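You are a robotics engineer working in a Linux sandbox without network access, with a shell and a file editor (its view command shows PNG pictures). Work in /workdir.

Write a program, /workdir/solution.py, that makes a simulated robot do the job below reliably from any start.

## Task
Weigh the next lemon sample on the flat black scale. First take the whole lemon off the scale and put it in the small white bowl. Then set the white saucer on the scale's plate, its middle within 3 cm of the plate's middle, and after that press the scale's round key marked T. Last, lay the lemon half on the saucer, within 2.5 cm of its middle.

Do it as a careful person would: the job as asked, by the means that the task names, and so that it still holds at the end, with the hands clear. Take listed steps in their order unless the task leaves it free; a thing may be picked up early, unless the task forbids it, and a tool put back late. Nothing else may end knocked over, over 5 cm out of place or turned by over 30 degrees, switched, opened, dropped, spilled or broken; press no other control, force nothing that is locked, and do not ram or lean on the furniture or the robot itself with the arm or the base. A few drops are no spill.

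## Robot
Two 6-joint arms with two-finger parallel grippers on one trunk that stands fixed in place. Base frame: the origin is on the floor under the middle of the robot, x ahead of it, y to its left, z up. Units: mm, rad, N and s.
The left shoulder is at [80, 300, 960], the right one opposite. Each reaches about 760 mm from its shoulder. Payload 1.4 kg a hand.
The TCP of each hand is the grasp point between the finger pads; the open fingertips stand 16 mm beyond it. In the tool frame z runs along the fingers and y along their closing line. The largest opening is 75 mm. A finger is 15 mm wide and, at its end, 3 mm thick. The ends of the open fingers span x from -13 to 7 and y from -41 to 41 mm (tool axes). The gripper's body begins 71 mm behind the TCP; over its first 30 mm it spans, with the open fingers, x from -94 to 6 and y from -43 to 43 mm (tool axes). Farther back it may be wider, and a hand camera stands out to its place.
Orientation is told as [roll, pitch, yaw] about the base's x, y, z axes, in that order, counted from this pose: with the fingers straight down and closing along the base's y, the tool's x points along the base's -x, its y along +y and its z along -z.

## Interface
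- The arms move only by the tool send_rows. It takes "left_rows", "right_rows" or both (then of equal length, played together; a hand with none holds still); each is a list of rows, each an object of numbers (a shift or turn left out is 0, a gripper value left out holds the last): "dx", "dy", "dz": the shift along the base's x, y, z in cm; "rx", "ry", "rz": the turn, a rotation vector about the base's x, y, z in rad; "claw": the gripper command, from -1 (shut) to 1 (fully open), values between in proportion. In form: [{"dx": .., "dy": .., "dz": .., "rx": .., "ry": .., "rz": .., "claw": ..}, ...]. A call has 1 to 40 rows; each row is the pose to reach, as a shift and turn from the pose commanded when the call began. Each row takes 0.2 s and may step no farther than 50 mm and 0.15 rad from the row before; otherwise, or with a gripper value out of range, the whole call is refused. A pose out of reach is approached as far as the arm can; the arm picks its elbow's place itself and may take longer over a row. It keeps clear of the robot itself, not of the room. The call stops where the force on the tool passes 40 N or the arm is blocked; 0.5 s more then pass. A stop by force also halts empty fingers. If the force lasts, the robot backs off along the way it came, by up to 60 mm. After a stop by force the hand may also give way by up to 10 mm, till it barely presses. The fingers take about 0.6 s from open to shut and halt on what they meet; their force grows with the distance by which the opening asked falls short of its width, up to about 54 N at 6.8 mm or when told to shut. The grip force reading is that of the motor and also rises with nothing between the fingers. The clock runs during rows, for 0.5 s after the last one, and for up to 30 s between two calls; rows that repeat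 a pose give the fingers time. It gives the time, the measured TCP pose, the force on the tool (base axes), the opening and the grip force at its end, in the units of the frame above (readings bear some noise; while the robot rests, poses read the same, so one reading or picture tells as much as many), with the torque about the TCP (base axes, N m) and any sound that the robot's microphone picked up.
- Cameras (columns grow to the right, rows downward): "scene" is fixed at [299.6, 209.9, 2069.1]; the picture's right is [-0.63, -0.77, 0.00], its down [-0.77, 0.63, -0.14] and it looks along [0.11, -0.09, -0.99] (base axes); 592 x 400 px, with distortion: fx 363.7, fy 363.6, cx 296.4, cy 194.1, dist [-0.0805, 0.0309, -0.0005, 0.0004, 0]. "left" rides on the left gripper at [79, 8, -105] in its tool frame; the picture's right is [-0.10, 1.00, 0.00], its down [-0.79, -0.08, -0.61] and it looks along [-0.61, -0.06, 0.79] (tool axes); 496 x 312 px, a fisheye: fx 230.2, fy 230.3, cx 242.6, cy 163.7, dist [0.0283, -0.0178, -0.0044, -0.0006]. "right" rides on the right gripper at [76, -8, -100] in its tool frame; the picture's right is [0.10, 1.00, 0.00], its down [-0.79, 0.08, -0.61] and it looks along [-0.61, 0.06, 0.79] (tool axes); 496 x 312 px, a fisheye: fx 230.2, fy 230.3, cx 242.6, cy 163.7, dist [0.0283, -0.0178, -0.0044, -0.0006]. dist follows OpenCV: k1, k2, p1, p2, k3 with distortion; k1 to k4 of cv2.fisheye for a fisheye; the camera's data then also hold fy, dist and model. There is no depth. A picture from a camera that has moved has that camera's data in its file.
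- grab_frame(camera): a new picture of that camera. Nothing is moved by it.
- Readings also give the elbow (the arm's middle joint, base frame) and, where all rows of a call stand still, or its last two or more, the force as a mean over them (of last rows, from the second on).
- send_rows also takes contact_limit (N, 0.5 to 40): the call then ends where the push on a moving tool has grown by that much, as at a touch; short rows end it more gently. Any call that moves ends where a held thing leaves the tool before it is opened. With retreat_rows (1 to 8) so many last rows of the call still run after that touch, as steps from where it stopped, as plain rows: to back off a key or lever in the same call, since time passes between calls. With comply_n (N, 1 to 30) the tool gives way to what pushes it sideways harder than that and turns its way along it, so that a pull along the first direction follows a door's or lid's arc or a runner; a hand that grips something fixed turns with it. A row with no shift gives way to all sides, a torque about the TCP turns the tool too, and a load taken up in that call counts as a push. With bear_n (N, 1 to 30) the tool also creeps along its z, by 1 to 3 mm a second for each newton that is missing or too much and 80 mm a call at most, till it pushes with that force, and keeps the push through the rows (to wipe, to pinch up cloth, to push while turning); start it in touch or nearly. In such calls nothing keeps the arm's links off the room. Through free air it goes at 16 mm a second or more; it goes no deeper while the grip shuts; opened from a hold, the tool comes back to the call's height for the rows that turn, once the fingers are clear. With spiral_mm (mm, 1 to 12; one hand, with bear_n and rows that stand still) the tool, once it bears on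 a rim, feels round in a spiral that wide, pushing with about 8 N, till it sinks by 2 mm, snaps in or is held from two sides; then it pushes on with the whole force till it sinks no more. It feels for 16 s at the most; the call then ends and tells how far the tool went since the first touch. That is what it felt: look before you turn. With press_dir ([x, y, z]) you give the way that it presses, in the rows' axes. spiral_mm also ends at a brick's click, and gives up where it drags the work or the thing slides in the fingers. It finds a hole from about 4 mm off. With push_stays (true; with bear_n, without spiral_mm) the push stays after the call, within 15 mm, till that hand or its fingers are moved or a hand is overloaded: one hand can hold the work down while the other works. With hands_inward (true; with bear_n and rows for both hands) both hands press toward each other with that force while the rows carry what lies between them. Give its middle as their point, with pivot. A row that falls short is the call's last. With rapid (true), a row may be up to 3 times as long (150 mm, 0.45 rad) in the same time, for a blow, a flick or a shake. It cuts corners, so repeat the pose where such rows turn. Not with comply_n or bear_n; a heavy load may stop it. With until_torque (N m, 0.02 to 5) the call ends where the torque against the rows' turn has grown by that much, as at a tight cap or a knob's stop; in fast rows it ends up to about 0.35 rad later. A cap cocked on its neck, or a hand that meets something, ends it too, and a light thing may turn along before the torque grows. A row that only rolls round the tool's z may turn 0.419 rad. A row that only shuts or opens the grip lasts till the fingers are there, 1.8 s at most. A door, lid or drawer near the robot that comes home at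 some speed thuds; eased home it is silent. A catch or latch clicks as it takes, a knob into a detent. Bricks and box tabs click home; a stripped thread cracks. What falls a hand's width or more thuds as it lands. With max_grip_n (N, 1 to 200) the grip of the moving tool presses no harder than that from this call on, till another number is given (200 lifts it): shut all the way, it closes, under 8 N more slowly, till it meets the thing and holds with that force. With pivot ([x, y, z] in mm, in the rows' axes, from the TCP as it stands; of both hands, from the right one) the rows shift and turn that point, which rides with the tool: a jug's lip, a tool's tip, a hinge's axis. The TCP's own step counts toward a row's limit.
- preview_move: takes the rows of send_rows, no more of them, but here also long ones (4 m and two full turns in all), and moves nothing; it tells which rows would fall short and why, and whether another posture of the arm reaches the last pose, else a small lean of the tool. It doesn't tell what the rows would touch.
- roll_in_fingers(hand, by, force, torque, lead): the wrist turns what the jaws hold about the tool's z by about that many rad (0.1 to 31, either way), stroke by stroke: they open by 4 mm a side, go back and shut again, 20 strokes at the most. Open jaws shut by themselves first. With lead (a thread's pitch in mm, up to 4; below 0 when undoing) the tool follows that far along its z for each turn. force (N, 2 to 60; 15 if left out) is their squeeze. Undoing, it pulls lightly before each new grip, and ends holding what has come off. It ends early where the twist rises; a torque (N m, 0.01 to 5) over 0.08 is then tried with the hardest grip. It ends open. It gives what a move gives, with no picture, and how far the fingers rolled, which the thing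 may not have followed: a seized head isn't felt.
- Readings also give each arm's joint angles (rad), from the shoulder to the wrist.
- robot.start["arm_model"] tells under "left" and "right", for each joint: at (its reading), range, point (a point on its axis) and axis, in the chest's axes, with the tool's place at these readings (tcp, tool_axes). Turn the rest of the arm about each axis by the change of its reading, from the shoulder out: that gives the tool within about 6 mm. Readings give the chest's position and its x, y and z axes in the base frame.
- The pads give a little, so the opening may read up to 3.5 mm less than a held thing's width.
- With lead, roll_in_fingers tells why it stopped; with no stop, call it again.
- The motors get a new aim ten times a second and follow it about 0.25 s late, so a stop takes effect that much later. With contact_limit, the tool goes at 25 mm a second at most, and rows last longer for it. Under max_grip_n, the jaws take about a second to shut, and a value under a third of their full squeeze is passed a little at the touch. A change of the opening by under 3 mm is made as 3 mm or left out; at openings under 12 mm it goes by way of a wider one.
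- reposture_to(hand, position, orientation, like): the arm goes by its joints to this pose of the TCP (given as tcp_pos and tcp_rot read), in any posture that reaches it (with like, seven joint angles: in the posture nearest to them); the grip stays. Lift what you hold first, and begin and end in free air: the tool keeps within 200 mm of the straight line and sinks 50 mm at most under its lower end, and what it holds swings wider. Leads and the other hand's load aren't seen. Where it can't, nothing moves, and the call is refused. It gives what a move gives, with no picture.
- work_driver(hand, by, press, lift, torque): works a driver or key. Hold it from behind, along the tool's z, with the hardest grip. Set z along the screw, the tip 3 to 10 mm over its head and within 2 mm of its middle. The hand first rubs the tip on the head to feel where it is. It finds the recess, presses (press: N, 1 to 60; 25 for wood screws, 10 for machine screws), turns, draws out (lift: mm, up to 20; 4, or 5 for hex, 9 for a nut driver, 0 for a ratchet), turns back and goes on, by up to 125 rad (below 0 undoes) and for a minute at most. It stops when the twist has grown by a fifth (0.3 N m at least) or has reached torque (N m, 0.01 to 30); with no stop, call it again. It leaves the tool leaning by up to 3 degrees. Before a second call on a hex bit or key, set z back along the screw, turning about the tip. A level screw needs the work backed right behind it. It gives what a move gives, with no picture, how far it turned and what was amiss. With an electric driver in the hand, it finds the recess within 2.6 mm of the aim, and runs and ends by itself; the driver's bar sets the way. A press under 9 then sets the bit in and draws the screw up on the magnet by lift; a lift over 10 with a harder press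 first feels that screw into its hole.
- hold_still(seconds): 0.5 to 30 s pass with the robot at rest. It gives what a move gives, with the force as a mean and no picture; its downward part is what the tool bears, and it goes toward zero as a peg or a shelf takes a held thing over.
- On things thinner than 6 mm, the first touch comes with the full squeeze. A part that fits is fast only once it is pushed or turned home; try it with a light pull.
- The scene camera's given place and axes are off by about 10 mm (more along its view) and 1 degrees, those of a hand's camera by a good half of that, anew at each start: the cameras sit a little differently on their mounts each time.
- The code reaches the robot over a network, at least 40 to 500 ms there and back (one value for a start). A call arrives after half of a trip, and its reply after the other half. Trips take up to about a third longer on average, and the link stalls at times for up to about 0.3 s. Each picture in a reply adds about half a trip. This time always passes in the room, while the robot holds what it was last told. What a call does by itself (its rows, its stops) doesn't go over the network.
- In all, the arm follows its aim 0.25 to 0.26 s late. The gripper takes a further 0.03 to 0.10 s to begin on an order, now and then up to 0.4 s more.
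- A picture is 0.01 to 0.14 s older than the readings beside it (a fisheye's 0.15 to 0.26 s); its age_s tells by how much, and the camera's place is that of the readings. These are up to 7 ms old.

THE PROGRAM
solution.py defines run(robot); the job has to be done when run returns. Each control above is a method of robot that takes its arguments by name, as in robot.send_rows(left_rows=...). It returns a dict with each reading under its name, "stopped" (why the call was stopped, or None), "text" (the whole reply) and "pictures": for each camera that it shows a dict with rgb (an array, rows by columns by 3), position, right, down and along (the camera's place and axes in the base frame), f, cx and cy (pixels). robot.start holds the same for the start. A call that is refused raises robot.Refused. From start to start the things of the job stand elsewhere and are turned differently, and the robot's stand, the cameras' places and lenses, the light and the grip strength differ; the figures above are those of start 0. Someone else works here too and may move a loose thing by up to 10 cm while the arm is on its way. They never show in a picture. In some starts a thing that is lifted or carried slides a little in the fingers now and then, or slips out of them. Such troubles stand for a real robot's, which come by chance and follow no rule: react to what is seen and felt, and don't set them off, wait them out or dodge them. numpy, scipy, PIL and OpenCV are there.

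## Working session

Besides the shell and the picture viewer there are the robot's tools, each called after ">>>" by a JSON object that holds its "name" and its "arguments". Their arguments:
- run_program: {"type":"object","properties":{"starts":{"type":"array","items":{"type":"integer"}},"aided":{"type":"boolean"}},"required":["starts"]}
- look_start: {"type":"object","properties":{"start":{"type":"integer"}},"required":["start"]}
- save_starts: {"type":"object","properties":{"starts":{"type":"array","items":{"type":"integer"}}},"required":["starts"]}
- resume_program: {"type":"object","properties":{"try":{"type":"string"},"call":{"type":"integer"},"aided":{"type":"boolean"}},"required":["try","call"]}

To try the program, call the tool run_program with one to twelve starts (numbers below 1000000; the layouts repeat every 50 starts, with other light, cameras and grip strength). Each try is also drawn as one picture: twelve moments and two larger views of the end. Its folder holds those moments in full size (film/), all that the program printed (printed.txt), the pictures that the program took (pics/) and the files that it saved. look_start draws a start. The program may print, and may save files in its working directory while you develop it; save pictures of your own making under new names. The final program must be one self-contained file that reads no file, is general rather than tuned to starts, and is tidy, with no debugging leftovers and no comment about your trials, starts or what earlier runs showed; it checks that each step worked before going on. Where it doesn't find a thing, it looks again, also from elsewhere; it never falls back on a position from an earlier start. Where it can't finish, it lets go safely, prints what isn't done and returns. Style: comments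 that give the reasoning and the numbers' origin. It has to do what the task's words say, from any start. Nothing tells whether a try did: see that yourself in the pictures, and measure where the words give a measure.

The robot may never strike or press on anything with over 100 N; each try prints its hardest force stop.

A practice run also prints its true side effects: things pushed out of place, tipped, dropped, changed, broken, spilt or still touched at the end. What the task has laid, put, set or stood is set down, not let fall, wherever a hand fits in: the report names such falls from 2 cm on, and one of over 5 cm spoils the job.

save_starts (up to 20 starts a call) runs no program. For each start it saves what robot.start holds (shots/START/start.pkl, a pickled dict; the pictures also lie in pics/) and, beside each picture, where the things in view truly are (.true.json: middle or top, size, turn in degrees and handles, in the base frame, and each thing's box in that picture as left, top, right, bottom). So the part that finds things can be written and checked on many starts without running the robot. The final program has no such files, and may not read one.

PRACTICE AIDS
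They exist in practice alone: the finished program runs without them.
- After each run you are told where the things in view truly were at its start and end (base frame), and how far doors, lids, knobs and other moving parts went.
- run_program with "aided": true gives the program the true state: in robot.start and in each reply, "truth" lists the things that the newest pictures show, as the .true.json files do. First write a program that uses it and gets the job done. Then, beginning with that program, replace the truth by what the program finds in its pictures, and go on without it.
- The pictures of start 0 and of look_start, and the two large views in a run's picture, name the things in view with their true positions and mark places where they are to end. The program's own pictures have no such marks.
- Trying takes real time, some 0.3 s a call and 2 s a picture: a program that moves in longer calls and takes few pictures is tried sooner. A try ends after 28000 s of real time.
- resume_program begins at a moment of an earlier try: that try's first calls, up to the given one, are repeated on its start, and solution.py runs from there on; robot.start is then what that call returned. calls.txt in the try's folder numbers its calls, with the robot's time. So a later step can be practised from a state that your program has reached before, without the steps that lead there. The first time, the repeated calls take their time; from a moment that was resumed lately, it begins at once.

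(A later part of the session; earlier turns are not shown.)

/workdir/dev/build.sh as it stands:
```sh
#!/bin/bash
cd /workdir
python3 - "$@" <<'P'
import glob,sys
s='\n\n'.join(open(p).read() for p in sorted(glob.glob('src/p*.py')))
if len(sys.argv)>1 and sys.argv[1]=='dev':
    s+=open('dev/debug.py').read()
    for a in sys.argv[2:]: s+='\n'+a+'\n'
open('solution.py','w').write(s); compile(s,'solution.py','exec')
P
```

```bash
cd /workdir; cat src/p4_planner.py src/p5_arms.py
```

```text
# ---------------------------------------------------------------------------------------------
# Planning. Every wish is a squared cost, scaled so that 1 is a mild drawback.
# ---------------------------------------------------------------------------------------------
# Hand orientations to try: azimuth off the line from the arm's base, tilt from straight down, roll.
ANGLES = grid(np.arange(-90, 91, 7.5), np.arange(0, 76, 3.0), np.arange(-172.5, 181, 7.5)) * DEG
ORIENTATIONS = leaning(*ANGLES.T)
NUDGES = grid(*[np.array([-5, -2.5, -1, 0, 1, 2.5, 5]) * DEG] * 3)
TOO_COSTLY = 25.0
# Balls round the idle gripper, in its tool frame, with the 20 mm that the robot keeps from itself.
KEEP_OFF = np.array([(-10, 0, -10, 65), (-44, 0, -65, 88), (-44, 0, -150, 65), (75, 0, -118, 55)], float)
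RELAY_COST = 7.0  # what it is worth to save setting a thing down for the other hand

# opening: of the fingers on the way in; points: where in the tool frame the thing's grip point may lie,
# each with its cost; width: the range of the opening that a proper hold reads; force: of the grip;
# release: the opening that frees it; lift: enough to clear the rim or edge that it has to pass;
# shifts: (toward the arm, up, cost) by which its goal may be missed.
Handling = namedtuple("Handling", "opening points width force release lift shifts")
HANDLING = {
    # The lemon is nearly as long as the bowl is wide, so it is let go with its tips at the rim's height.
    "lemon": Handling(OPEN, [((-2, 0, 0), 0), ((-2, 0, 5), 0.4), ((-2, 0, 9), 1.2)], (44, 70), 25, 66, 50,
                      [(0, 5, 0), (3, 12, 1.5)]),
    # The half is widest at its cut face, so on that face only the fingers' ends can hold it.
    "half": Handling(OPEN, [((1, 0, 10), 0.3), ((-2, 0, 2), 0)], (40, 62), 20, 68, 28, [(0, 0, 0), (8, 0, 1.5)]),
    # The saucer is wider than the hand opens and is pinched by its rim, which takes the full force.
    "saucer": Handling(25.0, [((-2, 0, 15.5), 0)], (0.4, 14), 200, 18, 22, [(0, 0, 0), (10, 0, 1.5)]),
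}

Stance = namedtuple("Stance", "cost position axes")
NO_STANCE = Stance(np.inf, None, None)
# Where a thing is to go: a point in the frame of its carrier, and the hand that takes it on from there.
Goal = namedtuple("Goal", "carrier point taker", defaults=[None])


def cheapest(options):
    return min(options, key=lambda option: option[0])


def apart(axes, other):
    """About the square of the angle between orientations."""
    return 3 - np.sum(axes * other, (-2, -1))


class Planner:
    """Chooses true poses of the tool, and ways between them, from what the world holds."""

    def __init__(self, world):
        self.world = world
        self.shunned = []  # tool axes with which something went wrong

    def scenery(self):
        return {name: self.world.pose(name) for name in self.world.standing()}

    def homes(self):
        """Where the things last stood on the bare counter, in the scale's frame, which is square to the counter."""
        return {name: self.world.local("scale", place) for name, place in self.world.home.items()}

    # -- costs

    def strain(self, hand, position, axes):
        """Near a straight elbow or a joint's end no room is left to correct; beyond, the cost is infinite."""
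        joints, bend = self.world.joints_for(hand, position, axes)
        margin = np.minimum(joints - JOINT_LOW, JOINT_HIGH - joints)
        cost = (excess(0.6, bend) / 0.2) ** 2 + np.sum((excess(0.2, margin) / 0.1) ** 2, -1)
        cost += (joints[..., 4] / 1.5) ** 2 + (excess(np.abs(joints[..., 0]), 0.7) / 0.35) ** 2  # plain postures first
        return np.where((bend > 0.25) & (margin.min(-1) > 0.04), cost, np.inf)

    def known_room(self, points):
        """How far points are inside the space known to be free of other gear.

        That is all before the scale's front edge, and the lanes from the robot up to the job's things.
        """
        if "scale" not in self.world.anchor:
            return np.inf
        x, y, _ = np.moveaxis(self.world.local("scale", points), -1, 0)
        front, back = SCALE.middle[0] + SCALE.half_size[0] * np.array([-1, 1])
        room = np.maximum(front - x, np.minimum(back - x, 170 - np.abs(y)))
        for name, home in self.homes().items():
            across = np.minimum(y - min(home[1] - 100, -170), max(home[1] + 100, 170) - y)
            room = np.maximum(room, np.minimum(home[0] + max(SHAPES[name].radius, 60) - x, across))
        return room + 12

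    def crowding(self, hand, position, axes, opening, scenery, load=None, berth=0.0):
        """The cost of coming near the counter, the things, the other hand or unknown space."""
        balls = gripper_balls(opening)
        wanted = 3 + 0.08 * (FINGERTIP[2] - balls[:, 2])  # errors of tilt grow away from the tips
        if load is not None:
            balls, wanted = np.vstack([balls, load]), np.r_[wanted, np.full(len(load), 3.0)]
        _, elbow, wrist, root, _ = arm_chain(hand, self.world.joints_for(hand, position, axes)[0])[0]
        arm = np.stack([root] + [wrist + (elbow - wrist) * part for part in (0, 0.25, 0.5, 0.75, 1)], 1)
        points = np.concatenate([position[:, None] + apply(axes[:, None], balls[:, :3]), arm], 1)
        radii, wanted = np.r_[balls[:, 3], [35] * 6], np.r_[wanted, [20] * 6]
        room = np.minimum(points[..., 2] - COUNTER, self.known_room(points))
        other = self.world.tool(HANDS[hand == HANDS[0]])
        for ball in KEEP_OFF:
            room = np.minimum(room, np.linalg.norm(points - other[0] - other[1] @ ball[:3], axis=-1) - ball[3])
        for name, (origin, own) in scenery.items():
            near = np.linalg.norm(points - origin, axis=-1) < (260 if name == "scale" else 150)
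            room[near] = np.minimum(room[near], SHAPES[name].distance((points[near] - origin) @ own))
        room -= radii
        return np.sum((excess(wanted + berth, room) / (4 + berth / 2)) ** 2 + excess(0.3 * wanted, room) ** 2, 1)

    # -- poses

    def orientations(self, hand, point, near):
        """All orientations, or those close to one chosen before; each with a cost."""
        if near is None:
            axes, cost = turn(azimuth_from(hand, point) * UP) @ ORIENTATIONS, np.zeros(len(ORIENTATIONS))
            for shunned in self.shunned:
                cost += 3 * np.exp(-apart(axes, shunned) / (20 * DEG) ** 2)
            return axes, cost
        return turn(NUDGES) @ near, np.sum((NUDGES / (4 * DEG)) ** 2, 1)

    def ranked(self, hand, position, axes, cost, opening, scenery, slack=0.0):
        """The stances within slack of the best, best first. Clearance is slow to reckon, so it comes last."""
        keep = cost < TOO_COSTLY
        position, axes = position[keep], axes[keep]
        cost = cost[keep] + self.strain(hand, position, axes)
        balls = gripper_balls(opening)
        cost[(position[:, 2:] + axes[:, 2] @ balls[:, :3].T - balls[:, 3]).min(1) < COUNTER - 3] = np.inf
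        order, total, bound = np.argsort(cost), np.full(len(cost), np.inf), TOO_COSTLY
        for first in range(0, len(order), 300):
            batch = order[first:first + 300]
            if cost[batch[0]] >= bound:
                break
            total[batch] = cost[batch] + self.crowding(hand, position[batch], axes[batch], opening, scenery)
            bound = min(bound, total.min() + slack)
        return [Stance(total[i], position[i], axes[i]) for i in np.argsort(total)[:np.sum(total <= bound)]]

    def picks(self, hand, name, scenery, near=None, slack=0.0):
        """Stances from which the fingers can close on a thing, best first."""
        origin, own = scenery[name]
        axes, cost = self.orientations(hand, origin, near)
        axis = own[:, 2]
        across, closing, fingers = np.moveaxis(slope(axis @ axes), -1, 0)  # of the tool's axes, against its girth
        if name == "saucer":  # one finger under the rim, nearly along the wall, which falls inward at 20 degrees
            inward = axes[:, :, 2] - np.outer(axes[:, :, 2] @ axis, axis)
            target = origin - 57.5 * unit(inward) + 16.5 * axis
            cost += (across / (2 * DEG)) ** 2 + ((fingers - 22 * DEG) / (4 * DEG)) ** 2
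        else:  # across its girth, and about level
            target, slack_angle = (origin, 18 * DEG) if name == "lemon" else (origin + HALF_GRIP * axis, 5 * DEG)
            cost += (closing / slack_angle) ** 2 + (slope(axes[:, 2, 1]) / (25 * DEG)) ** 2
        handling = HANDLING[name]
        found = [stance for point, extra in handling.points
                 for stance in self.ranked(hand, target - axes @ point, axes, cost + extra, handling.opening, scenery, slack)]
        return sorted(found, key=lambda stance: stance.cost)

    def put(self, hand, name, grip, goal, near=None):
        """The best stance to let go of a thing whose pose in the tool frame is grip."""
        point, handling = self.world.place(goal.carrier, goal.point), HANDLING[name]
        axes, cost = self.orientations(hand, point, near)
        axis = axes @ grip[1][:, 2]
        rest = nearest_rest(name, self.world.pose(name)[1])
        askew = ((tilt_of(axis) / DEG - rest.tilt) / rest.askew) ** 2
        cost += askew if near is None else np.minimum(askew, TOO_COSTLY / 2)  # once there, it is set down as it hangs
        if goal.taker:  # pointing at that arm, fruit on its side is easiest to take
            cost += (slope(axis @ np.cross(UP, unit(level(point - ARM_BASE[goal.taker])))) / (25 * DEG)) ** 2
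        if name in self.world.holder:  # the less it is swung about, the surer it stays in the fingers
            cost += 0.3 * apart(axes, self.world.tool(hand)[1])
        axes, axis, cost = (values[cost < TOO_COSTLY] for values in (axes, axis, cost))
        position = point + depth_below_origin(name, axis[:, 2])[:, None] * UP - axes @ grip[0]
        scenery = {other: pose for other, pose in self.scenery().items() if other != name}
        inward = unit(level(ARM_BASE[hand] - point))
        shifts = [(0, 0, 0)] if goal.taker else handling.shifts
        return cheapest([NO_STANCE] + [stance for toward, up, extra in shifts for stance in self.ranked(
            hand, position + toward * inward + up * UP, axes, cost + extra, handling.release, scenery)])

    def transfer(self, hand, name, goal, scenery):
        """The pick that, together with the put that it allows, costs least; and that cost."""
        best, tried = (np.inf, NO_STANCE), []
        if max(np.linalg.norm(point - ARM_BASE[hand]) for point in
               (scenery[name][0], self.world.place(goal.carrier, goal.point))) > WORK_RADIUS + SHAPES[name].radius:
            return best
        for pick in self.picks(hand, name, scenery, slack=6.0):
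            if pick.cost + 0.5 > best[0] or len(tried) >= 40:
                break
            # Picks that hold the thing alike allow the same puts.
            grip = within((pick.position, pick.axes), scenery[name])
            likeness = np.r_[grip[0] / 4, grip[1][:, 2] / (7 * DEG)]
            if all(np.linalg.norm(likeness - other) > 1 for other in tried):
                tried.append(likeness)
                best = cheapest([best, (pick.cost + self.put(hand, name, grip, goal).cost, pick)])
        return best

    def spare_spot(self, name, taker):
        """A free place on the counter, among the job's things and as near as can be to both arms."""
        world, radius = self.world, max(SHAPES[name].radius, 42)
        footprints = [SCALE.middle + SCALE.half_size * grid([-1, 1], [-1, 1])]
        footprints += [home[:2] + SHAPES[other].points[:, :2] for other, home in self.homes().items()]
        hull = cv2.convexHull(np.vstack(footprints).astype(np.float32))
        spots = grid(np.arange(-200, 250, 10.0), np.arange(-500, 500, 10.0), [-SCALE.height])
        inside = np.array([cv2.pointPolygonTest(hull, (x, y), True) for x, y, _ in spots])
        points = world.place("scale") + spots @ world.pose("scale")[1].T
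        room = np.min([SHAPES[other].distance(world.local(other, points + 15 * UP))
                       for other in world.standing() if other != name], 0)
        reach = np.max([np.linalg.norm(points - ARM_BASE[hand], axis=1) for hand in HANDS], 0)
        cost = reach / 60 + (excess(radius - 10, inside) / 8) ** 2 + (excess(radius + 35, room) / 12) ** 2
        return Goal("scale", spots[cost.argmin()], taker)

    def route(self, name, goal):
        """The hand, pick and goal of the next leg: straight there, or to a spot for the other hand."""
        scenery, legs, rest = self.scenery(), [], nearest_rest(name, self.world.pose(name)[1])
        for hand in HANDS:
            cost, pick = self.transfer(hand, name, goal, scenery)
            legs.append((cost, hand, pick, goal))
        for giver, taker in (HANDS, HANDS[::-1]):
            if cheapest(legs)[0] > RELAY_COST:
                spot = self.spare_spot(name, taker)
                point = self.world.place(spot.carrier, spot.point)
                there = self.world.resting(name, point, lying(rest, azimuth_from(taker, point)))[0]
                cost = RELAY_COST + self.transfer(taker, name, goal, {**scenery, name: there})[0]
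                if cost < cheapest(legs)[0]:
                    first, pick = self.transfer(giver, name, spot, scenery)
                    legs.append((cost + first, giver, pick, spot))
        if not np.isfinite(cheapest(legs)[0]):
            raise Setback(f"no way found to bring the {name} to its place")
        return cheapest(legs)[1:]

    def press(self, hand, near=None):
        """The stance with the shut fingers' leading corner on the key; steep, so that they do not skid."""
        key = self.world.place("scale", SCALE.key)
        axes, cost = self.orientations(hand, key, near)
        cost += (tilt_of(-axes[:, :, 2]) / (35 * DEG)) ** 2
        cost += (slope(axes[:, 2, 1]) / (5 * DEG)) ** 2 + (excess(axes[:, 2, 0], -0.2) / 0.1) ** 2
        # Judged 5 mm above the key, since touching it is the aim.
        found = self.ranked(hand, key + 5 * UP - axes @ FINGERTIP, axes, cost, 0.0, self.scenery())
        return found[0]._replace(position=found[0].position - 5 * UP) if found else NO_STANCE

    def shifted(self, hand, position, axes, shift):
        """The pose shifted; where that is out of reach, also leaned outward or drawn in, or shifted less."""
        if not np.any(shift):
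            return position, axes
        outward = unit(level(position - ARM_BASE[hand]))
        lean, inward, part = grid([0, 3, 6, 10, 15], [-20, 0, 4, 10, 20, 40], [1, 0.8, 0.6, 0.4, 0]).T
        positions = position + part[:, None] * shift - inward[:, None] * outward
        leaned = turn(lean[:, None] * DEG * np.cross(outward, UP)) @ axes
        cost = (lean / 6) ** 2 + (inward / 5) ** 2 + ((1 - part) / 0.1) ** 2 + self.strain(hand, positions, leaned) / 4
        return positions[cost.argmin()], leaned[cost.argmin()]

    # -- ways

    def joints_along(self, hand, positions, axes):
        """Joint readings for true poses, kept inside the ranges by enough for the lead on friction."""
        low = JOINT_LOW + 0.02
        low[2] = ELBOW_STRAIGHT + 0.2
        return np.clip(self.world.joints_for(hand, positions, axes)[0], low, JOINT_HIGH - 0.02)

    def line(self, hand, position, axes):
        start, part = self.world.tool(hand), np.linspace(0, 1, 9)[1:, None]
        change = pose_change((position, axes), start)
        return self.joints_along(hand, start[0] + part * change[:3], turn(part * change[3:]) @ start[1])

    def way(self, hand, position, axes, opening):
        """Joints along a free way to a pose: the straight one, bent up or back as far as need be."""
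        world, part = self.world, np.linspace(0, 1, 25)[1:, None]
        start, begin = world.tool(hand)[0], world.joints[hand]
        turning = world.tool(hand, begin + part * (world.joints_for(hand, position, axes)[0] - begin))[1]
        straight = start + part * (position - start)
        back = -world.pose("scale")[1][:, 0] if "scale" in world.anchor else unit(level(ARM_BASE[hand] - straight))
        held, load = world.held_by(hand), None
        if held:
            (origin, own), balls = world.own_pose(held), SHAPES[held].balls
            load = np.c_[origin + balls[:, :3] @ own.T, balls[:, 3]]
        options, scenery = [], self.scenery()
        for up, away, steep in grid([0, 12, 25, 45, 75, 120], [0, 35, 80, 140], [1, 2.5]):
            bump = np.minimum(steep * np.sin(np.pi * part), 1)
            joints = self.joints_along(hand, straight + bump * (up * UP + away * back), turning)
            cost = self.crowding(hand, *world.tool(hand, joints), opening, scenery, load, berth=12.0).mean()
            # A load is kept low, so that it would not fall far.
            cost += up / (15 if held else 60) + away / 80 + np.abs(np.diff(joints, axis=0)).max() ** 2 * 10
            options.append((cost, joints))
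        return cheapest(options)[1]
# ---------------------------------------------------------------------------------------------
# Driving the soft arms
# ---------------------------------------------------------------------------------------------
# Friction stops each joint short of its aim, by 0.2 to 0.6 degrees as measured. The aim leads by
# 85 % of that, so that a correction falls a little short rather than swinging to and fro.
LEAD = 0.85 * np.array([0.2, 0.57, 0.4, 0.38, 0.35, 0.35]) * DEG
# The most mm a row; with a turn of the lead on top, a row stays within its 50 mm and 0.15 rad.
BRISK, CARRYING, GENTLE = 28.0, 22.0, 10.0
MOST_ROWS = 40


class Arms:
    """Turns joint paths into rows, and keeps the commanded poses from which rows count."""

    def __init__(self, robot, world):
        self.robot, self.world = robot, world
        self.aim = {hand: forward(hand, world.joints[hand]) for hand in HANDS}
        self.lead = {hand: np.zeros(6) for hand in HANDS}

    def send(self, hand, aims, opening=None, **options):
        """Play rows through these commanded poses; gives the reply."""
        claw = {} if opening is None else {"claw": float(np.clip(2 * opening / OPEN - 1, -1, 1))}
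        changes = [pose_change(aim, self.aim[hand]) / [10, 10, 10, 1, 1, 1] for aim in aims]
        rows = [dict(zip(("dx", "dy", "dz", "rx", "ry", "rz"), change.tolist()), **claw) for change in changes]
        try:
            reply = self.robot.send_rows(**{hand + "_rows": rows}, **options)
        except self.robot.Refused as refusal:
            raise Setback(f"a move was refused: {refusal}") from None
        self.world.note(reply)
        self.aim[hand] = aims[-1]
        if reply["stopped"] or "out of reach" in reply["text"]:  # the command now lies near the arm
            self.aim[hand], self.lead[hand] = forward(hand, self.world.joints[hand]), np.zeros(6)
        return reply

    def aims_along(self, hand, path, pace, bearing):
        """Commanded poses that take the joints along a path, starting and ending softly.

        What the arm trails by now, beyond friction, is sag under a load or give under a push.
        While bearing, that is allowed for all the way; otherwise it is let off on the way.
        """
        last = self.world.joints[hand]
        sag = inverse(hand, *self.aim[hand]) - last - self.lead[hand]
        path = np.vstack([last, path])
        positions, axes = forward(hand, path)
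        turns = np.linalg.norm(turn_of(axes[1:] @ axes[:-1].swapaxes(1, 2)), axis=1)
        steps = np.max([np.linalg.norm(np.diff(positions, axis=0), axis=1), 320 * turns,
                        200 * np.abs(np.diff(path, axis=0)).max(1)], 0)
        run = np.r_[0, np.cumsum(steps / pace + 0.1 / len(steps))]
        phase = np.linspace(0, np.pi, int(run[-1] * np.pi / 2) + (3 if bearing else 6))[1:]
        aims = []
        for at in run[-1] * (1 - np.cos(phase)) / 2:
            joints = np.array([np.interp(at, run, column) for column in path.T])
            moved = np.abs(joints - last) > 0.0012  # under 1 mm at arm's length
            self.lead[hand] = np.where(moved, LEAD * np.sign(joints - last), self.lead[hand])
            last = np.where(moved, joints, last)
            aims.append(forward(hand, joints + self.lead[hand] + sag * (1 if bearing else 1 - at / run[-1])))
        return aims

    def follow(self, hand, path, pace, opening=None, bearing=True):
        aims = self.aims_along(hand, path, pace, bearing)
        aims += aims[-1:] * 2  # the arm trails by 0.25 s and a picture by as much again
        for first in range(0, len(aims), MOST_ROWS):
            stopped = self.send(hand, aims[first:first + MOST_ROWS], opening)["stopped"]
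            if stopped:
                raise Setback(f"the {hand} arm was stopped: {stopped}")

    def set_fingers(self, hand, opening, force=200):
        self.send(hand, [self.aim[hand]] * 4, opening, max_grip_n=force)
```

```bash
cd /workdir; cat src/p6_job.py; cat dev/debug.py
```

```text
# ---------------------------------------------------------------------------------------------
# The job
# ---------------------------------------------------------------------------------------------
GOALS = {"lemon": Goal("bowl", SHAPES["bowl"].floor * UP), "saucer": Goal("scale", SCALE.plate),
         "half": Goal("saucer", SHAPES["saucer"].floor * UP)}
STEP_WORDS = {"lemon": "the lemon into the bowl", "saucer": "the saucer onto the scale's plate",
              "tare": "pressing the key marked T", "half": "the lemon half onto the saucer"}
# The task's 30 and 25 mm, less what the pictures may err; a lemon farther out than this is not in the bowl.
TOLERANCE = {"lemon": 25.0, "saucer": 23.0, "half": 19.0}
# Larger and plainer things first: once known, they are not mistaken for the others.
SEARCH_ORDER = ("saucer", "bowl", "lemon", "half", "scale")
# The job takes four to seven rounds of looking and doing one step; the rest are for mishaps.
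MOST_ROUNDS = 24


class Job:
    def __init__(self, robot):
        self.robot = robot
        self.world = World(robot.start)
        self.planner = Planner(self.world)
        self.arms = Arms(robot, self.world)
        self.prepared = self.tared = False
        self.parked = set()
        self.picked_at = {}  # hand -> the tool's pose when it last took a thing
        self.attempt = None  # the tool's axes in the step under way

    # -- moving

    def travel(self, hand, position, axes, opening=None):
        """Go by a free way."""
        self.parked.discard(hand)
        widest = max(self.world.opening[hand], opening or 0)
        pace = CARRYING if self.world.held_by(hand) else BRISK
        self.arms.follow(hand, self.planner.way(hand, position, axes, widest), pace, opening)

    def glide(self, hand, position, axes, tolerance=np.inf):
        """Go straight, and correct until the fingers are within the tolerance."""
        for _ in range(4):
            self.arms.follow(hand, self.planner.line(hand, position, axes), GENTLE)
            if np.linalg.norm(self.world.tool(hand)[0] - position) < tolerance:
                break

    def draw_back(self, hand, distance, upward=0.0):
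        position, axes = self.world.tool(hand)
        self.glide(hand, *self.planner.shifted(hand, position, axes, distance * unit(upward * UP - axes[:, 2])))

    def perch(self, hand, azimuth, radius, height, tilt, opening=None):
        """Go to a pose over the robot's side of the counter."""
        position = level(ARM_BASE[hand]) + [radius * np.cos(azimuth), radius * np.sin(azimuth), height]
        self.travel(hand, position, leaning(azimuth, tilt), opening)

    def park(self, hand):
        if hand not in self.parked:
            self.perch(hand, 0.0, 200, COUNTER + 120, 20 * DEG, OPEN)
            self.parked.add(hand)

    # -- looking

    def picture(self, camera):
        return self.robot.grab_frame(camera=camera)["pictures"][camera]

    def look(self, camera):
        return self.world.new_view(camera, self.picture(camera))

    def toward_work(self, hand):
        known = [self.world.place(name) for name in ("lemon", "scale") if name in self.world.standing()]
        return azimuth_from(hand, known[-1] if known else np.array([600.0, 0.0, COUNTER]))

    def outlooks(self):
        """Views of the counter: from where the cameras are, then from other places of the free hands."""
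        for camera in ("scene",) + HANDS:
            yield self.look(camera)
        for aside, radius in ((0, 280), (-30, 240), (30, 240), (-60, 200), (60, 200)):
            for hand in HANDS:
                if not self.world.held_by(hand):
                    self.perch(hand, self.toward_work(hand) + aside * DEG, radius, COUNTER + 160, 30 * DEG)
                    yield self.look(hand)
                    yield self.look("scene")
                    self.park(hand)

    def survey(self):
        """See every thing that is not in a hand, wherever it may be by now."""
        wanted = [name for name in SEARCH_ORDER if name not in self.world.holder]
        for view in self.outlooks():
            wanted = [name for name in wanted if not self.world.find(view, name)]
            if not wanted:
                return
        raise Setback("cannot see the " + " and the ".join(wanted))

    def watch(self, hand, needed=None):
        """Update all that the hand's camera shows; gives whether that includes the thing that is needed."""
        world, view = self.world, self.look(hand)
        for name in world.standing():
            if name != needed:
                world.sight(view, name)
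        if world.held_by(hand):
            world.track_held(view, world.held_by(hand))
        if needed is None:
            return True
        position, axes = world.pose(needed)
        result = world.track(view, needed)
        found = result == "seen" or world.search(view, needed, (position, MOVED_RADIUS))
        if not found:
            world.find(self.look("scene"), needed)
        # 25 mm or 30 degrees is more than the first guess errs, and more than the planned way in allows for.
        turned = slope(np.linalg.norm(np.cross(axes[:, 2], world.pose(needed)[1][:, 2])))
        if np.linalg.norm(world.place(needed) - position) > 25 or turned > 30 * DEG or result == "missing" and not found:
            raise Setback(f"the {needed} is not as it was")
        return found

    def prepare(self):
        """Find the things roughly, get the hands over the counter and place their cameras by their fingers."""
        world = self.world
        view = world.new_view("scene", self.robot.start["pictures"]["scene"])
        for name in SEARCH_ORDER:
            world.find(view, name)
        for hand in HANDS:
            position, axes = world.tool(hand)
            if position[2] < COUNTER + 80:  # it hangs before the counter's edge
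                self.glide(hand, level(position) + (COUNTER + 90) * UP, axes)
            self.park(hand)
        for hand in HANDS:
            for aside, tilt in ((0, 55), (-20, 62), (20, 62), (0, 70)):  # the white wall behind the fingers
                self.perch(hand, self.toward_work(hand) + aside * DEG, 320, COUNTER + 195, tilt * DEG, OPEN)
                picture = self.picture(hand)
                if world.calibrate_mount(hand, picture):
                    break
            view = world.new_view(hand, picture)
            for name in SEARCH_ORDER:
                if name in world.anchor:
                    world.sight(view, name)
            self.park(hand)
        self.prepared = True

    # -- handling

    def pick(self, hand, name, planned):
        world, planner, handling = self.world, self.planner, HANDLING[name]
        self.attempt, inward = planned.axes, planned.axes[:, 2]
        self.travel(hand, *planner.shifted(hand, planned.position, planned.axes, -90 * inward), handling.opening)
        # Each look is nearer, and so truer, than the last; the fingers come in along their own line.
        sightings = 0
        for short, tolerance in ((45, np.inf), (18, 4.0), (0, 2.0), (0, 2.0)):
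            sightings += self.watch(hand, name)
            stance = cheapest([NO_STANCE] + planner.picks(hand, name, planner.scenery(), planned.axes))
            if stance is NO_STANCE or short < 45 and not sightings:
                raise Setback(f"the {name} cannot be taken as planned")
            position, axes = planner.shifted(hand, stance.position, stance.axes, -short * inward)
            if short or np.linalg.norm(world.tool(hand)[0] - position) > tolerance:
                self.glide(hand, position, axes, tolerance)
        if np.linalg.norm(world.tool(hand)[0] - position) > 7:  # half a finger's width
            raise Setback(f"the fingers did not get round the {name}")
        self.picked_at[hand] = world.tool(hand)
        grip = within(world.tool(hand), world.pose(name))
        self.arms.set_fingers(hand, 0, handling.force)
        if not handling.width[0] < world.opening[hand] < handling.width[1]:
            raise Setback(f"the fingers have no proper hold of the {name}")
        world.take(name, hand, grip)
        self.glide(hand, *planner.shifted(hand, *world.tool(hand), handling.lift * UP), 6.0)
        self.check_hold(hand, name)
        self.watch(hand)

    def holds(self, hand):
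        """Empty fingers are either still closing, with hardly any force, or read an opening of exactly zero."""
        return self.world.opening[hand] > 0 and self.world.squeeze[hand] > 4

    def check_hold(self, hand, name):
        if not self.holds(hand):
            raise Setback(f"the {name} has left the fingers")

    def put(self, hand, name, goal):
        world, planner, handling = self.world, self.planner, HANDLING[name]
        planned = planner.put(hand, name, world.own_pose(name), goal)
        if planned is NO_STANCE:  # the goal has moved, or the thing has slid: set it down to take it anew
            goal = planner.spare_spot(name, hand)
            planned = planner.put(hand, name, world.own_pose(name), goal)
        if planned is NO_STANCE:
            self.put_back(hand, name)
            raise Setback(f"no way found to bring the {name} to its place")
        self.attempt = planned.axes
        self.travel(hand, *planner.shifted(hand, planned.position, planned.axes, handling.lift * UP))
        for height in (handling.lift, 10, 0):
            self.check_hold(hand, name)
            self.watch(hand, goal.carrier)
            stance = planner.put(hand, name, world.own_pose(name), goal, planned.axes)
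            if stance is NO_STANCE:
                raise Setback(f"the {name} cannot be set down as planned")
            position, axes = planner.shifted(hand, stance.position, stance.axes, height * UP)
            if height:
                self.glide(hand, position, axes, 2 + height / 5)
        self.let_go(hand, name, position, axes)

    def let_go(self, hand, name, position, axes):
        # Aimed as if empty, the soft wrist sags until the thing stands, and does not spring up afterwards.
        self.arms.follow(hand, self.planner.line(hand, position, axes), GENTLE, bearing=False)
        self.arms.set_fingers(hand, HANDLING[name].release)
        self.world.set_down(name, 5.0)
        # The finger under the saucer's rim has to leave along the wall, or it would lift the rim.
        self.draw_back(hand, 60, 0.0 if name == "saucer" else 0.8)

    def put_back(self, hand, name):
        """Let go where the thing was taken: that needs no picture, and the arm is known to get there."""
        position, axes = self.picked_at[hand]
        self.travel(hand, *self.planner.shifted(hand, position, axes, HANDLING[name].lift * UP))
        self.let_go(hand, name, position + 2 * UP, axes)

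    def move(self, name, goal):
        hand = self.world.holder.get(name)
        if hand is None:
            hand, stance, goal = self.planner.route(name, goal)
            self.pick(hand, name, stance)
        self.put(hand, name, goal)

    def tare(self):
        planner = self.planner
        hand, planned = min(((hand, planner.press(hand)) for hand in HANDS), key=lambda option: option[1].cost)
        if planned is NO_STANCE:
            raise Setback("no way found to the key")
        self.attempt = planned.axes
        self.travel(hand, *planner.shifted(hand, planned.position, planned.axes, 45 * UP), 0.0)
        clicks = 0
        # A key takes 2 to 25 N and the arm gives about 1 mm for each, so it is aimed that far beyond.
        for depth in (14, 22, 32, 42):
            for height, tolerance in ((25, 4.0), (8, 2.0)):
                self.watch(hand, "scale")
                stance = planner.press(hand, planned.axes)
                if stance is NO_STANCE:
                    raise Setback("the key cannot be pressed as planned")
                self.glide(hand, stance.position + height * UP, stance.axes, tolerance)
            down = self.arms.aims_along(hand, planner.line(hand, stance.position - depth * UP, stance.axes), 6.0, True)
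            clicks += "click" in self.arms.send(hand, down + down[-1:] * 2, contact_limit=35)["text"]
            above = planner.shifted(hand, stance.position, stance.axes, 35 * UP)
            self.arms.follow(hand, planner.line(hand, *above), GENTLE, bearing=False)
            # The display has the say; the key's click stands in for it, and a second one overrules it.
            zero = self.shows_zero(hand)
            self.tared = zero or clicks >= (1 if zero is None else 2)
            if self.tared:
                return
        raise Setback("the key did not take")

    def shows_zero(self, hand):
        """Whether the display reads "0 g", which is 28 mm wide against 47 for the saucer's weight; None if unread."""
        self.arms.send(hand, [self.arms.aim[hand]] * 4)  # time for the reading to settle
        view = self.look(hand)
        width = self.world.text_width(view) if self.world.sight(view, "scale") == "seen" else None
        return None if width is None else width < 37

    # -- the order of things

    def in_place(self, name):
        world, goal = self.world, GOALS[name]
        if not {name, goal.carrier} <= set(world.standing()):
            return False
        return np.linalg.norm(level(world.place(name) - world.place(goal.carrier, goal.point))) < TOLERANCE[name]

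    def undone(self):
        self.tared &= self.in_place("saucer")
        done = {"lemon": self.in_place("lemon"), "saucer": self.in_place("saucer"), "tare": self.tared,
                "half": self.tared and self.in_place("half")}
        return [step for step in done if not done[step]]

    def advance(self, step):
        """Work toward a step. A thing in hand comes first, and so does a half that would be tared with the saucer."""
        world, first = self.world, list(self.world.holder)
        if step in ("saucer", "tare") and not first:
            half = world.place("half")
            if world.floor_under("half", half)[0] > COUNTER + 1:
                first = ["half"]
        name = first[0] if first else step
        if name == "tare":
            self.tare()
        else:
            self.move(name, GOALS[name] if name == step else self.planner.spare_spot(name, HANDS[0]))

    def recover(self):
        """Get empty hands out from among the things, and give up on what has left the fingers."""
        world = self.world
        for hand in sorted(set(HANDS) - self.parked):
            name = world.held_by(hand)
            if name and self.holds(hand):
                continue
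            if name:
                world.set_down(name, 12.0)
            position, axes = world.tool(hand)
            if position[2] < COUNTER + 70:  # fingers one above the other have little room to open
                self.arms.set_fingers(hand, HANDLING["saucer"].opening if slope(axes[2, 1]) > 45 * DEG else OPEN)
                self.draw_back(hand, 50)

    def park_empty_hands(self):
        for hand in HANDS:
            if not self.world.held_by(hand):
                self.park(hand)

    def work(self):
        """Gives the steps that do not hold at the end."""
        setback = False
        for _ in range(MOST_ROUNDS):
            try:
                if setback:
                    self.recover()
                setback, self.attempt = False, None
                if not self.prepared:
                    self.prepare()
                self.park_empty_hands()
                self.survey()
                if not self.undone():
                    return []
                self.advance(self.undone()[0])
                self.planner.shunned.clear()
            except Setback as why:
                print(f"Setback: {why}.")
                setback = True
                if self.attempt is not None:
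                    self.planner.shunned.append(self.attempt)
        self.give_up()
        return self.undone()

    def give_up(self):
        try:
            self.recover()
            for name, hand in list(self.world.holder.items()):
                self.put_back(hand, name)
            self.park_empty_hands()
        except Setback as why:
            print(f"The hands may not be clear: {why}.")


def run(robot):
    undone = Job(robot).work()
    if undone:
        print("Not done: " + "; ".join(STEP_WORDS[step] for step in undone) + ".")


# ======================= DEV ONLY =======================
import pickle as _pk, time as _tm
np.set_printoptions(precision=1, suppress=True, linewidth=220)
_N = dict(lemon='lemon', half='lemon half', bowl='sugar bowl', saucer='saucer', scale='kitchen scale tare button')
_S = dict(n=0, truth={}, log=[], trace=open('trace.txt', 'w'), t=0, views=[], snaps=[])
def _say(*a):
    print('[%5.1f]' % _S['t'], *a, file=_S['trace'], flush=True)
def _draw(W, view):
    im = view.rgb[..., ::-1].astype(np.uint8).copy()
    def dots(P, c):
        for u, v in view.project(P[unit(P)[:, 2] > 0.2]): cv2.circle(im, (int(round(u)), int(round(v))), 1, c, -1)
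    cam = W.camera(view.camera)
    for n in W.anchor:
        pose = within(cam, W.pose(n))
        if unit(pose[0])[2] < 0.3: continue
        r = view.__dict__.get('res', {}).get(n)
        dots(hull_outline(SHAPES[n].points)(*pose)[0][::1 if view.camera in HANDS else 3], {'seen': (0, 0, 255), 'missing': (255, 0, 255)}.get(r, (255, 128, 0)))
        if n == 'scale': dots(pose[0] + (SCALE.key + revolved([(8.5, 0)], 8)) @ pose[1].T, (0, 255, 0))
    return im
_tw = World.text_width
def _flush(W):
    while _S['views']:
        i, v = _S['views'].pop(0); im = _draw(W, v); cv2.putText(im, '%d %s' % (i, v.tag), (4, 14), 0, 0.5, (0, 255, 0), 1); cv2.imwrite('ann_%03d.jpg' % i, im)
        out = []; _S['snaps'].append(dict(i=i, tag=v.tag, camera=v.camera, picture=v.lens, truth=v.truth, res=dict(v.__dict__.get('res', {})), world=_pk.dumps(W.__dict__)))
        for n, r in v.__dict__.get('res', {}).items():
            e = ''
            if n in W.anchor and _N[n] in v.truth and r != 'hidden':
                loc = dict(lemon=(0, 0, 0), half=(0, 0, 0), bowl=(0, 0, 21.5), saucer=(0, 0, 10), scale=SCALE.key - 2 * UP)[n]
                e = str(W.place(n, loc) - v.truth[_N[n]]['centre'])
            out.append('%s:%s%s%s' % (n, r[0].upper() if r in ('missing', 'unclear') else r[0], v.__dict__.get('fits', {}).get(n, ''), e))
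        _say('  view', i, v.camera, ' '.join(out))
        if v.tag.startswith('tare') and v.__dict__.get('res', {}).get('scale') == 'seen': _say('     width', _tw(W, v))
        for n in W.holder:
            p, A = W.own_pose(n); _say('     in hand', n, p, 'axis', A[:, 2] * 100, 'tilt %.1f' % np.degrees(np.arccos(W.pose(n)[1][2, 2])))
def _wrap(cls, name, before=None, after=None):
    f = getattr(cls, name)
    def g(self, *a, **k):
        if before: before(self, *a, **k)
        r = f(self, *a, **k)
        if after: after(self, r, *a, **k)
        return r
    setattr(cls, name, g)
def _nv(W, v, cam, pic):
    v.tag = _S.get('tag', ''); v.truth = dict(_S['truth']); _S['views'].append((_S['n'], v)); _S['n'] += 1
_wrap(World, 'new_view', lambda W, *a: _flush(W), _nv)
_fo = fit_outline
def fit_outline(*a):
    _S['fit'] = _fo(*a); return _S['fit']
def _si(W, r, v, n, ls=0):
    v.__dict__.setdefault('res', {})[n] = r
    if _S.get('fit') is not None: v.__dict__.setdefault('fits', {})[n] = '(%.0f,%.0f)' % (100 * _S['fit'].seen, 100 * _S['fit'].support)
_wrap(World, 'sight', lambda W, v, n, ls=0: _S.update(fit=None), _si)
_wrap(World, 'search', None, lambda W, r, v, n, area=None: _say('  search', v.camera, n, r, W.place(n) if r else ''))
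_wrap(World, 'calibrate_mount', None, lambda W, r, h, p: _say('  calibrate', h, r, 'support %.2f' % _S['fit'].support, _S['fit'].change[:3]))
def _desc(W, h, st):
    if st.position is None: return 'NONE'
    q, b = W.joints_for(h, st.position, st.axes)
    return 'c%.1f %s tilt%.0f side%.0f roll%.0f bend%.2f' % (st.cost, st.position, np.degrees(np.arccos(-st.axes[2, 2])), np.degrees(q[4]), np.degrees(q[5]), b)
def _step(tag):
    def f(J, *a, **k):
        _flush(J.world); _S['tag'] = tag + ' ' + ' '.join(x for x in a if isinstance(x, str)); _say(_S['tag'].upper(), _desc(J.world, a[0], a[2]) if tag == 'pick' else '')
    return f
for _n in ('pick', 'put', 'tare', 'survey', 'recover', 'let_go', 'prepare', 'put_back', 'give_up'): _wrap(Job, _n, _step(_n))
def _gl(J, r, h, p, R, tol=np.inf):
    e = pose_change(J.world.tool(h), (p, R)); _say('  glide', h, p, 'err', e[:3], np.degrees(e[3:]), 'F', _S['F'][h])
_wrap(Job, 'glide', lambda J, *a, **k: _flush(J.world), _gl)
_wrap(Job, 'travel', lambda J, *a, **k: _flush(J.world), lambda J, r, h, p, R, o=None: _say('  travel', h, p, 'err', J.world.tool(h)[0] - p))
_wrap(Arms, 'set_fingers', lambda A, *a: _flush(A.world), lambda A, r, h, o, f=200: _say('  fingers', h, o, '->', A.world.opening[h], 'force', _S['G'][h]))
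def _pp(P, r, h, n, grip, goal, near=None):
    if n in P.world.holder: _flush(P.world); _say('  plan put', _desc(P.world, h, r), 'relay' if goal.taker else '')
_wrap(Planner, 'put', None, _pp)
_wrap(World, 'text_width', None, lambda W, r, v: _say('  text width', r))
_wrap(Arms, 'send', None, lambda A, r, h, aims, o=None, **k: 'contact_limit' in k and _say('  pressed F', _S['F'][h], 'tip-key', A.world.tool(h)[0] + A.world.tool(h)[1] @ FINGERTIP - A.world.place('scale', SCALE.key)))
_si0 = Setback.__init__
def _sb(self, *a): Exception.__init__(self, *a); _say('SETBACK', *a)
Setback.__init__ = _sb
class _Spy:
    def __init__(s, r): s.r = r; s.start = r.start; s.Refused = r.Refused; s.t(r.start)
    def t(s, r):
        if r.get('truth'): _S['truth'] = {o['name']: o for o in r['truth']}
    def send_rows(s, **k):
        r = s.r.send_rows(**k); _S['t'] = r['t']; _S['F'] = {h: r[h + '_ft_force'] for h in HANDS}; _S['G'] = {h: r[h + '_grasp_force'] for h in HANDS}
        extra = [l for l in r['text'].split('\n') if l and not l.startswith(('t:', 'left_', 'right_', 'chest', 'left joints', 'right joints'))]
        if extra or r['stopped']: _say('  !!', r['stopped'], extra)
        _S['log'].append(('rows', k, {a: b for a, b in r.items() if a != 'truth'})); return r
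    def grab_frame(s, **k):
        r = s.r.grab_frame(**k); s.t(r); _S['log'].append(('pic', k, r)); return r
    def __getattr__(s, n): return getattr(s.r, n)
_run = run
_ji = Job.__init__
def _jinit(J, r): _ji(J, r); _S['job'] = J
Job.__init__ = _jinit
def run(robot):
    try: _run(_Spy(robot))
    finally:
        _flush(_S['job'].world); _pk.dump((dict(robot.start), _S['log']), open('log.pkl', 'wb')); _pk.dump(_S['snaps'], open('snaps.pkl', 'wb'))
```

```bash
cd /workdir; dev/build.sh dev "MOST_ROUNDS = 14"; wc -l solution.py
```

```text
1605 solution.py
```

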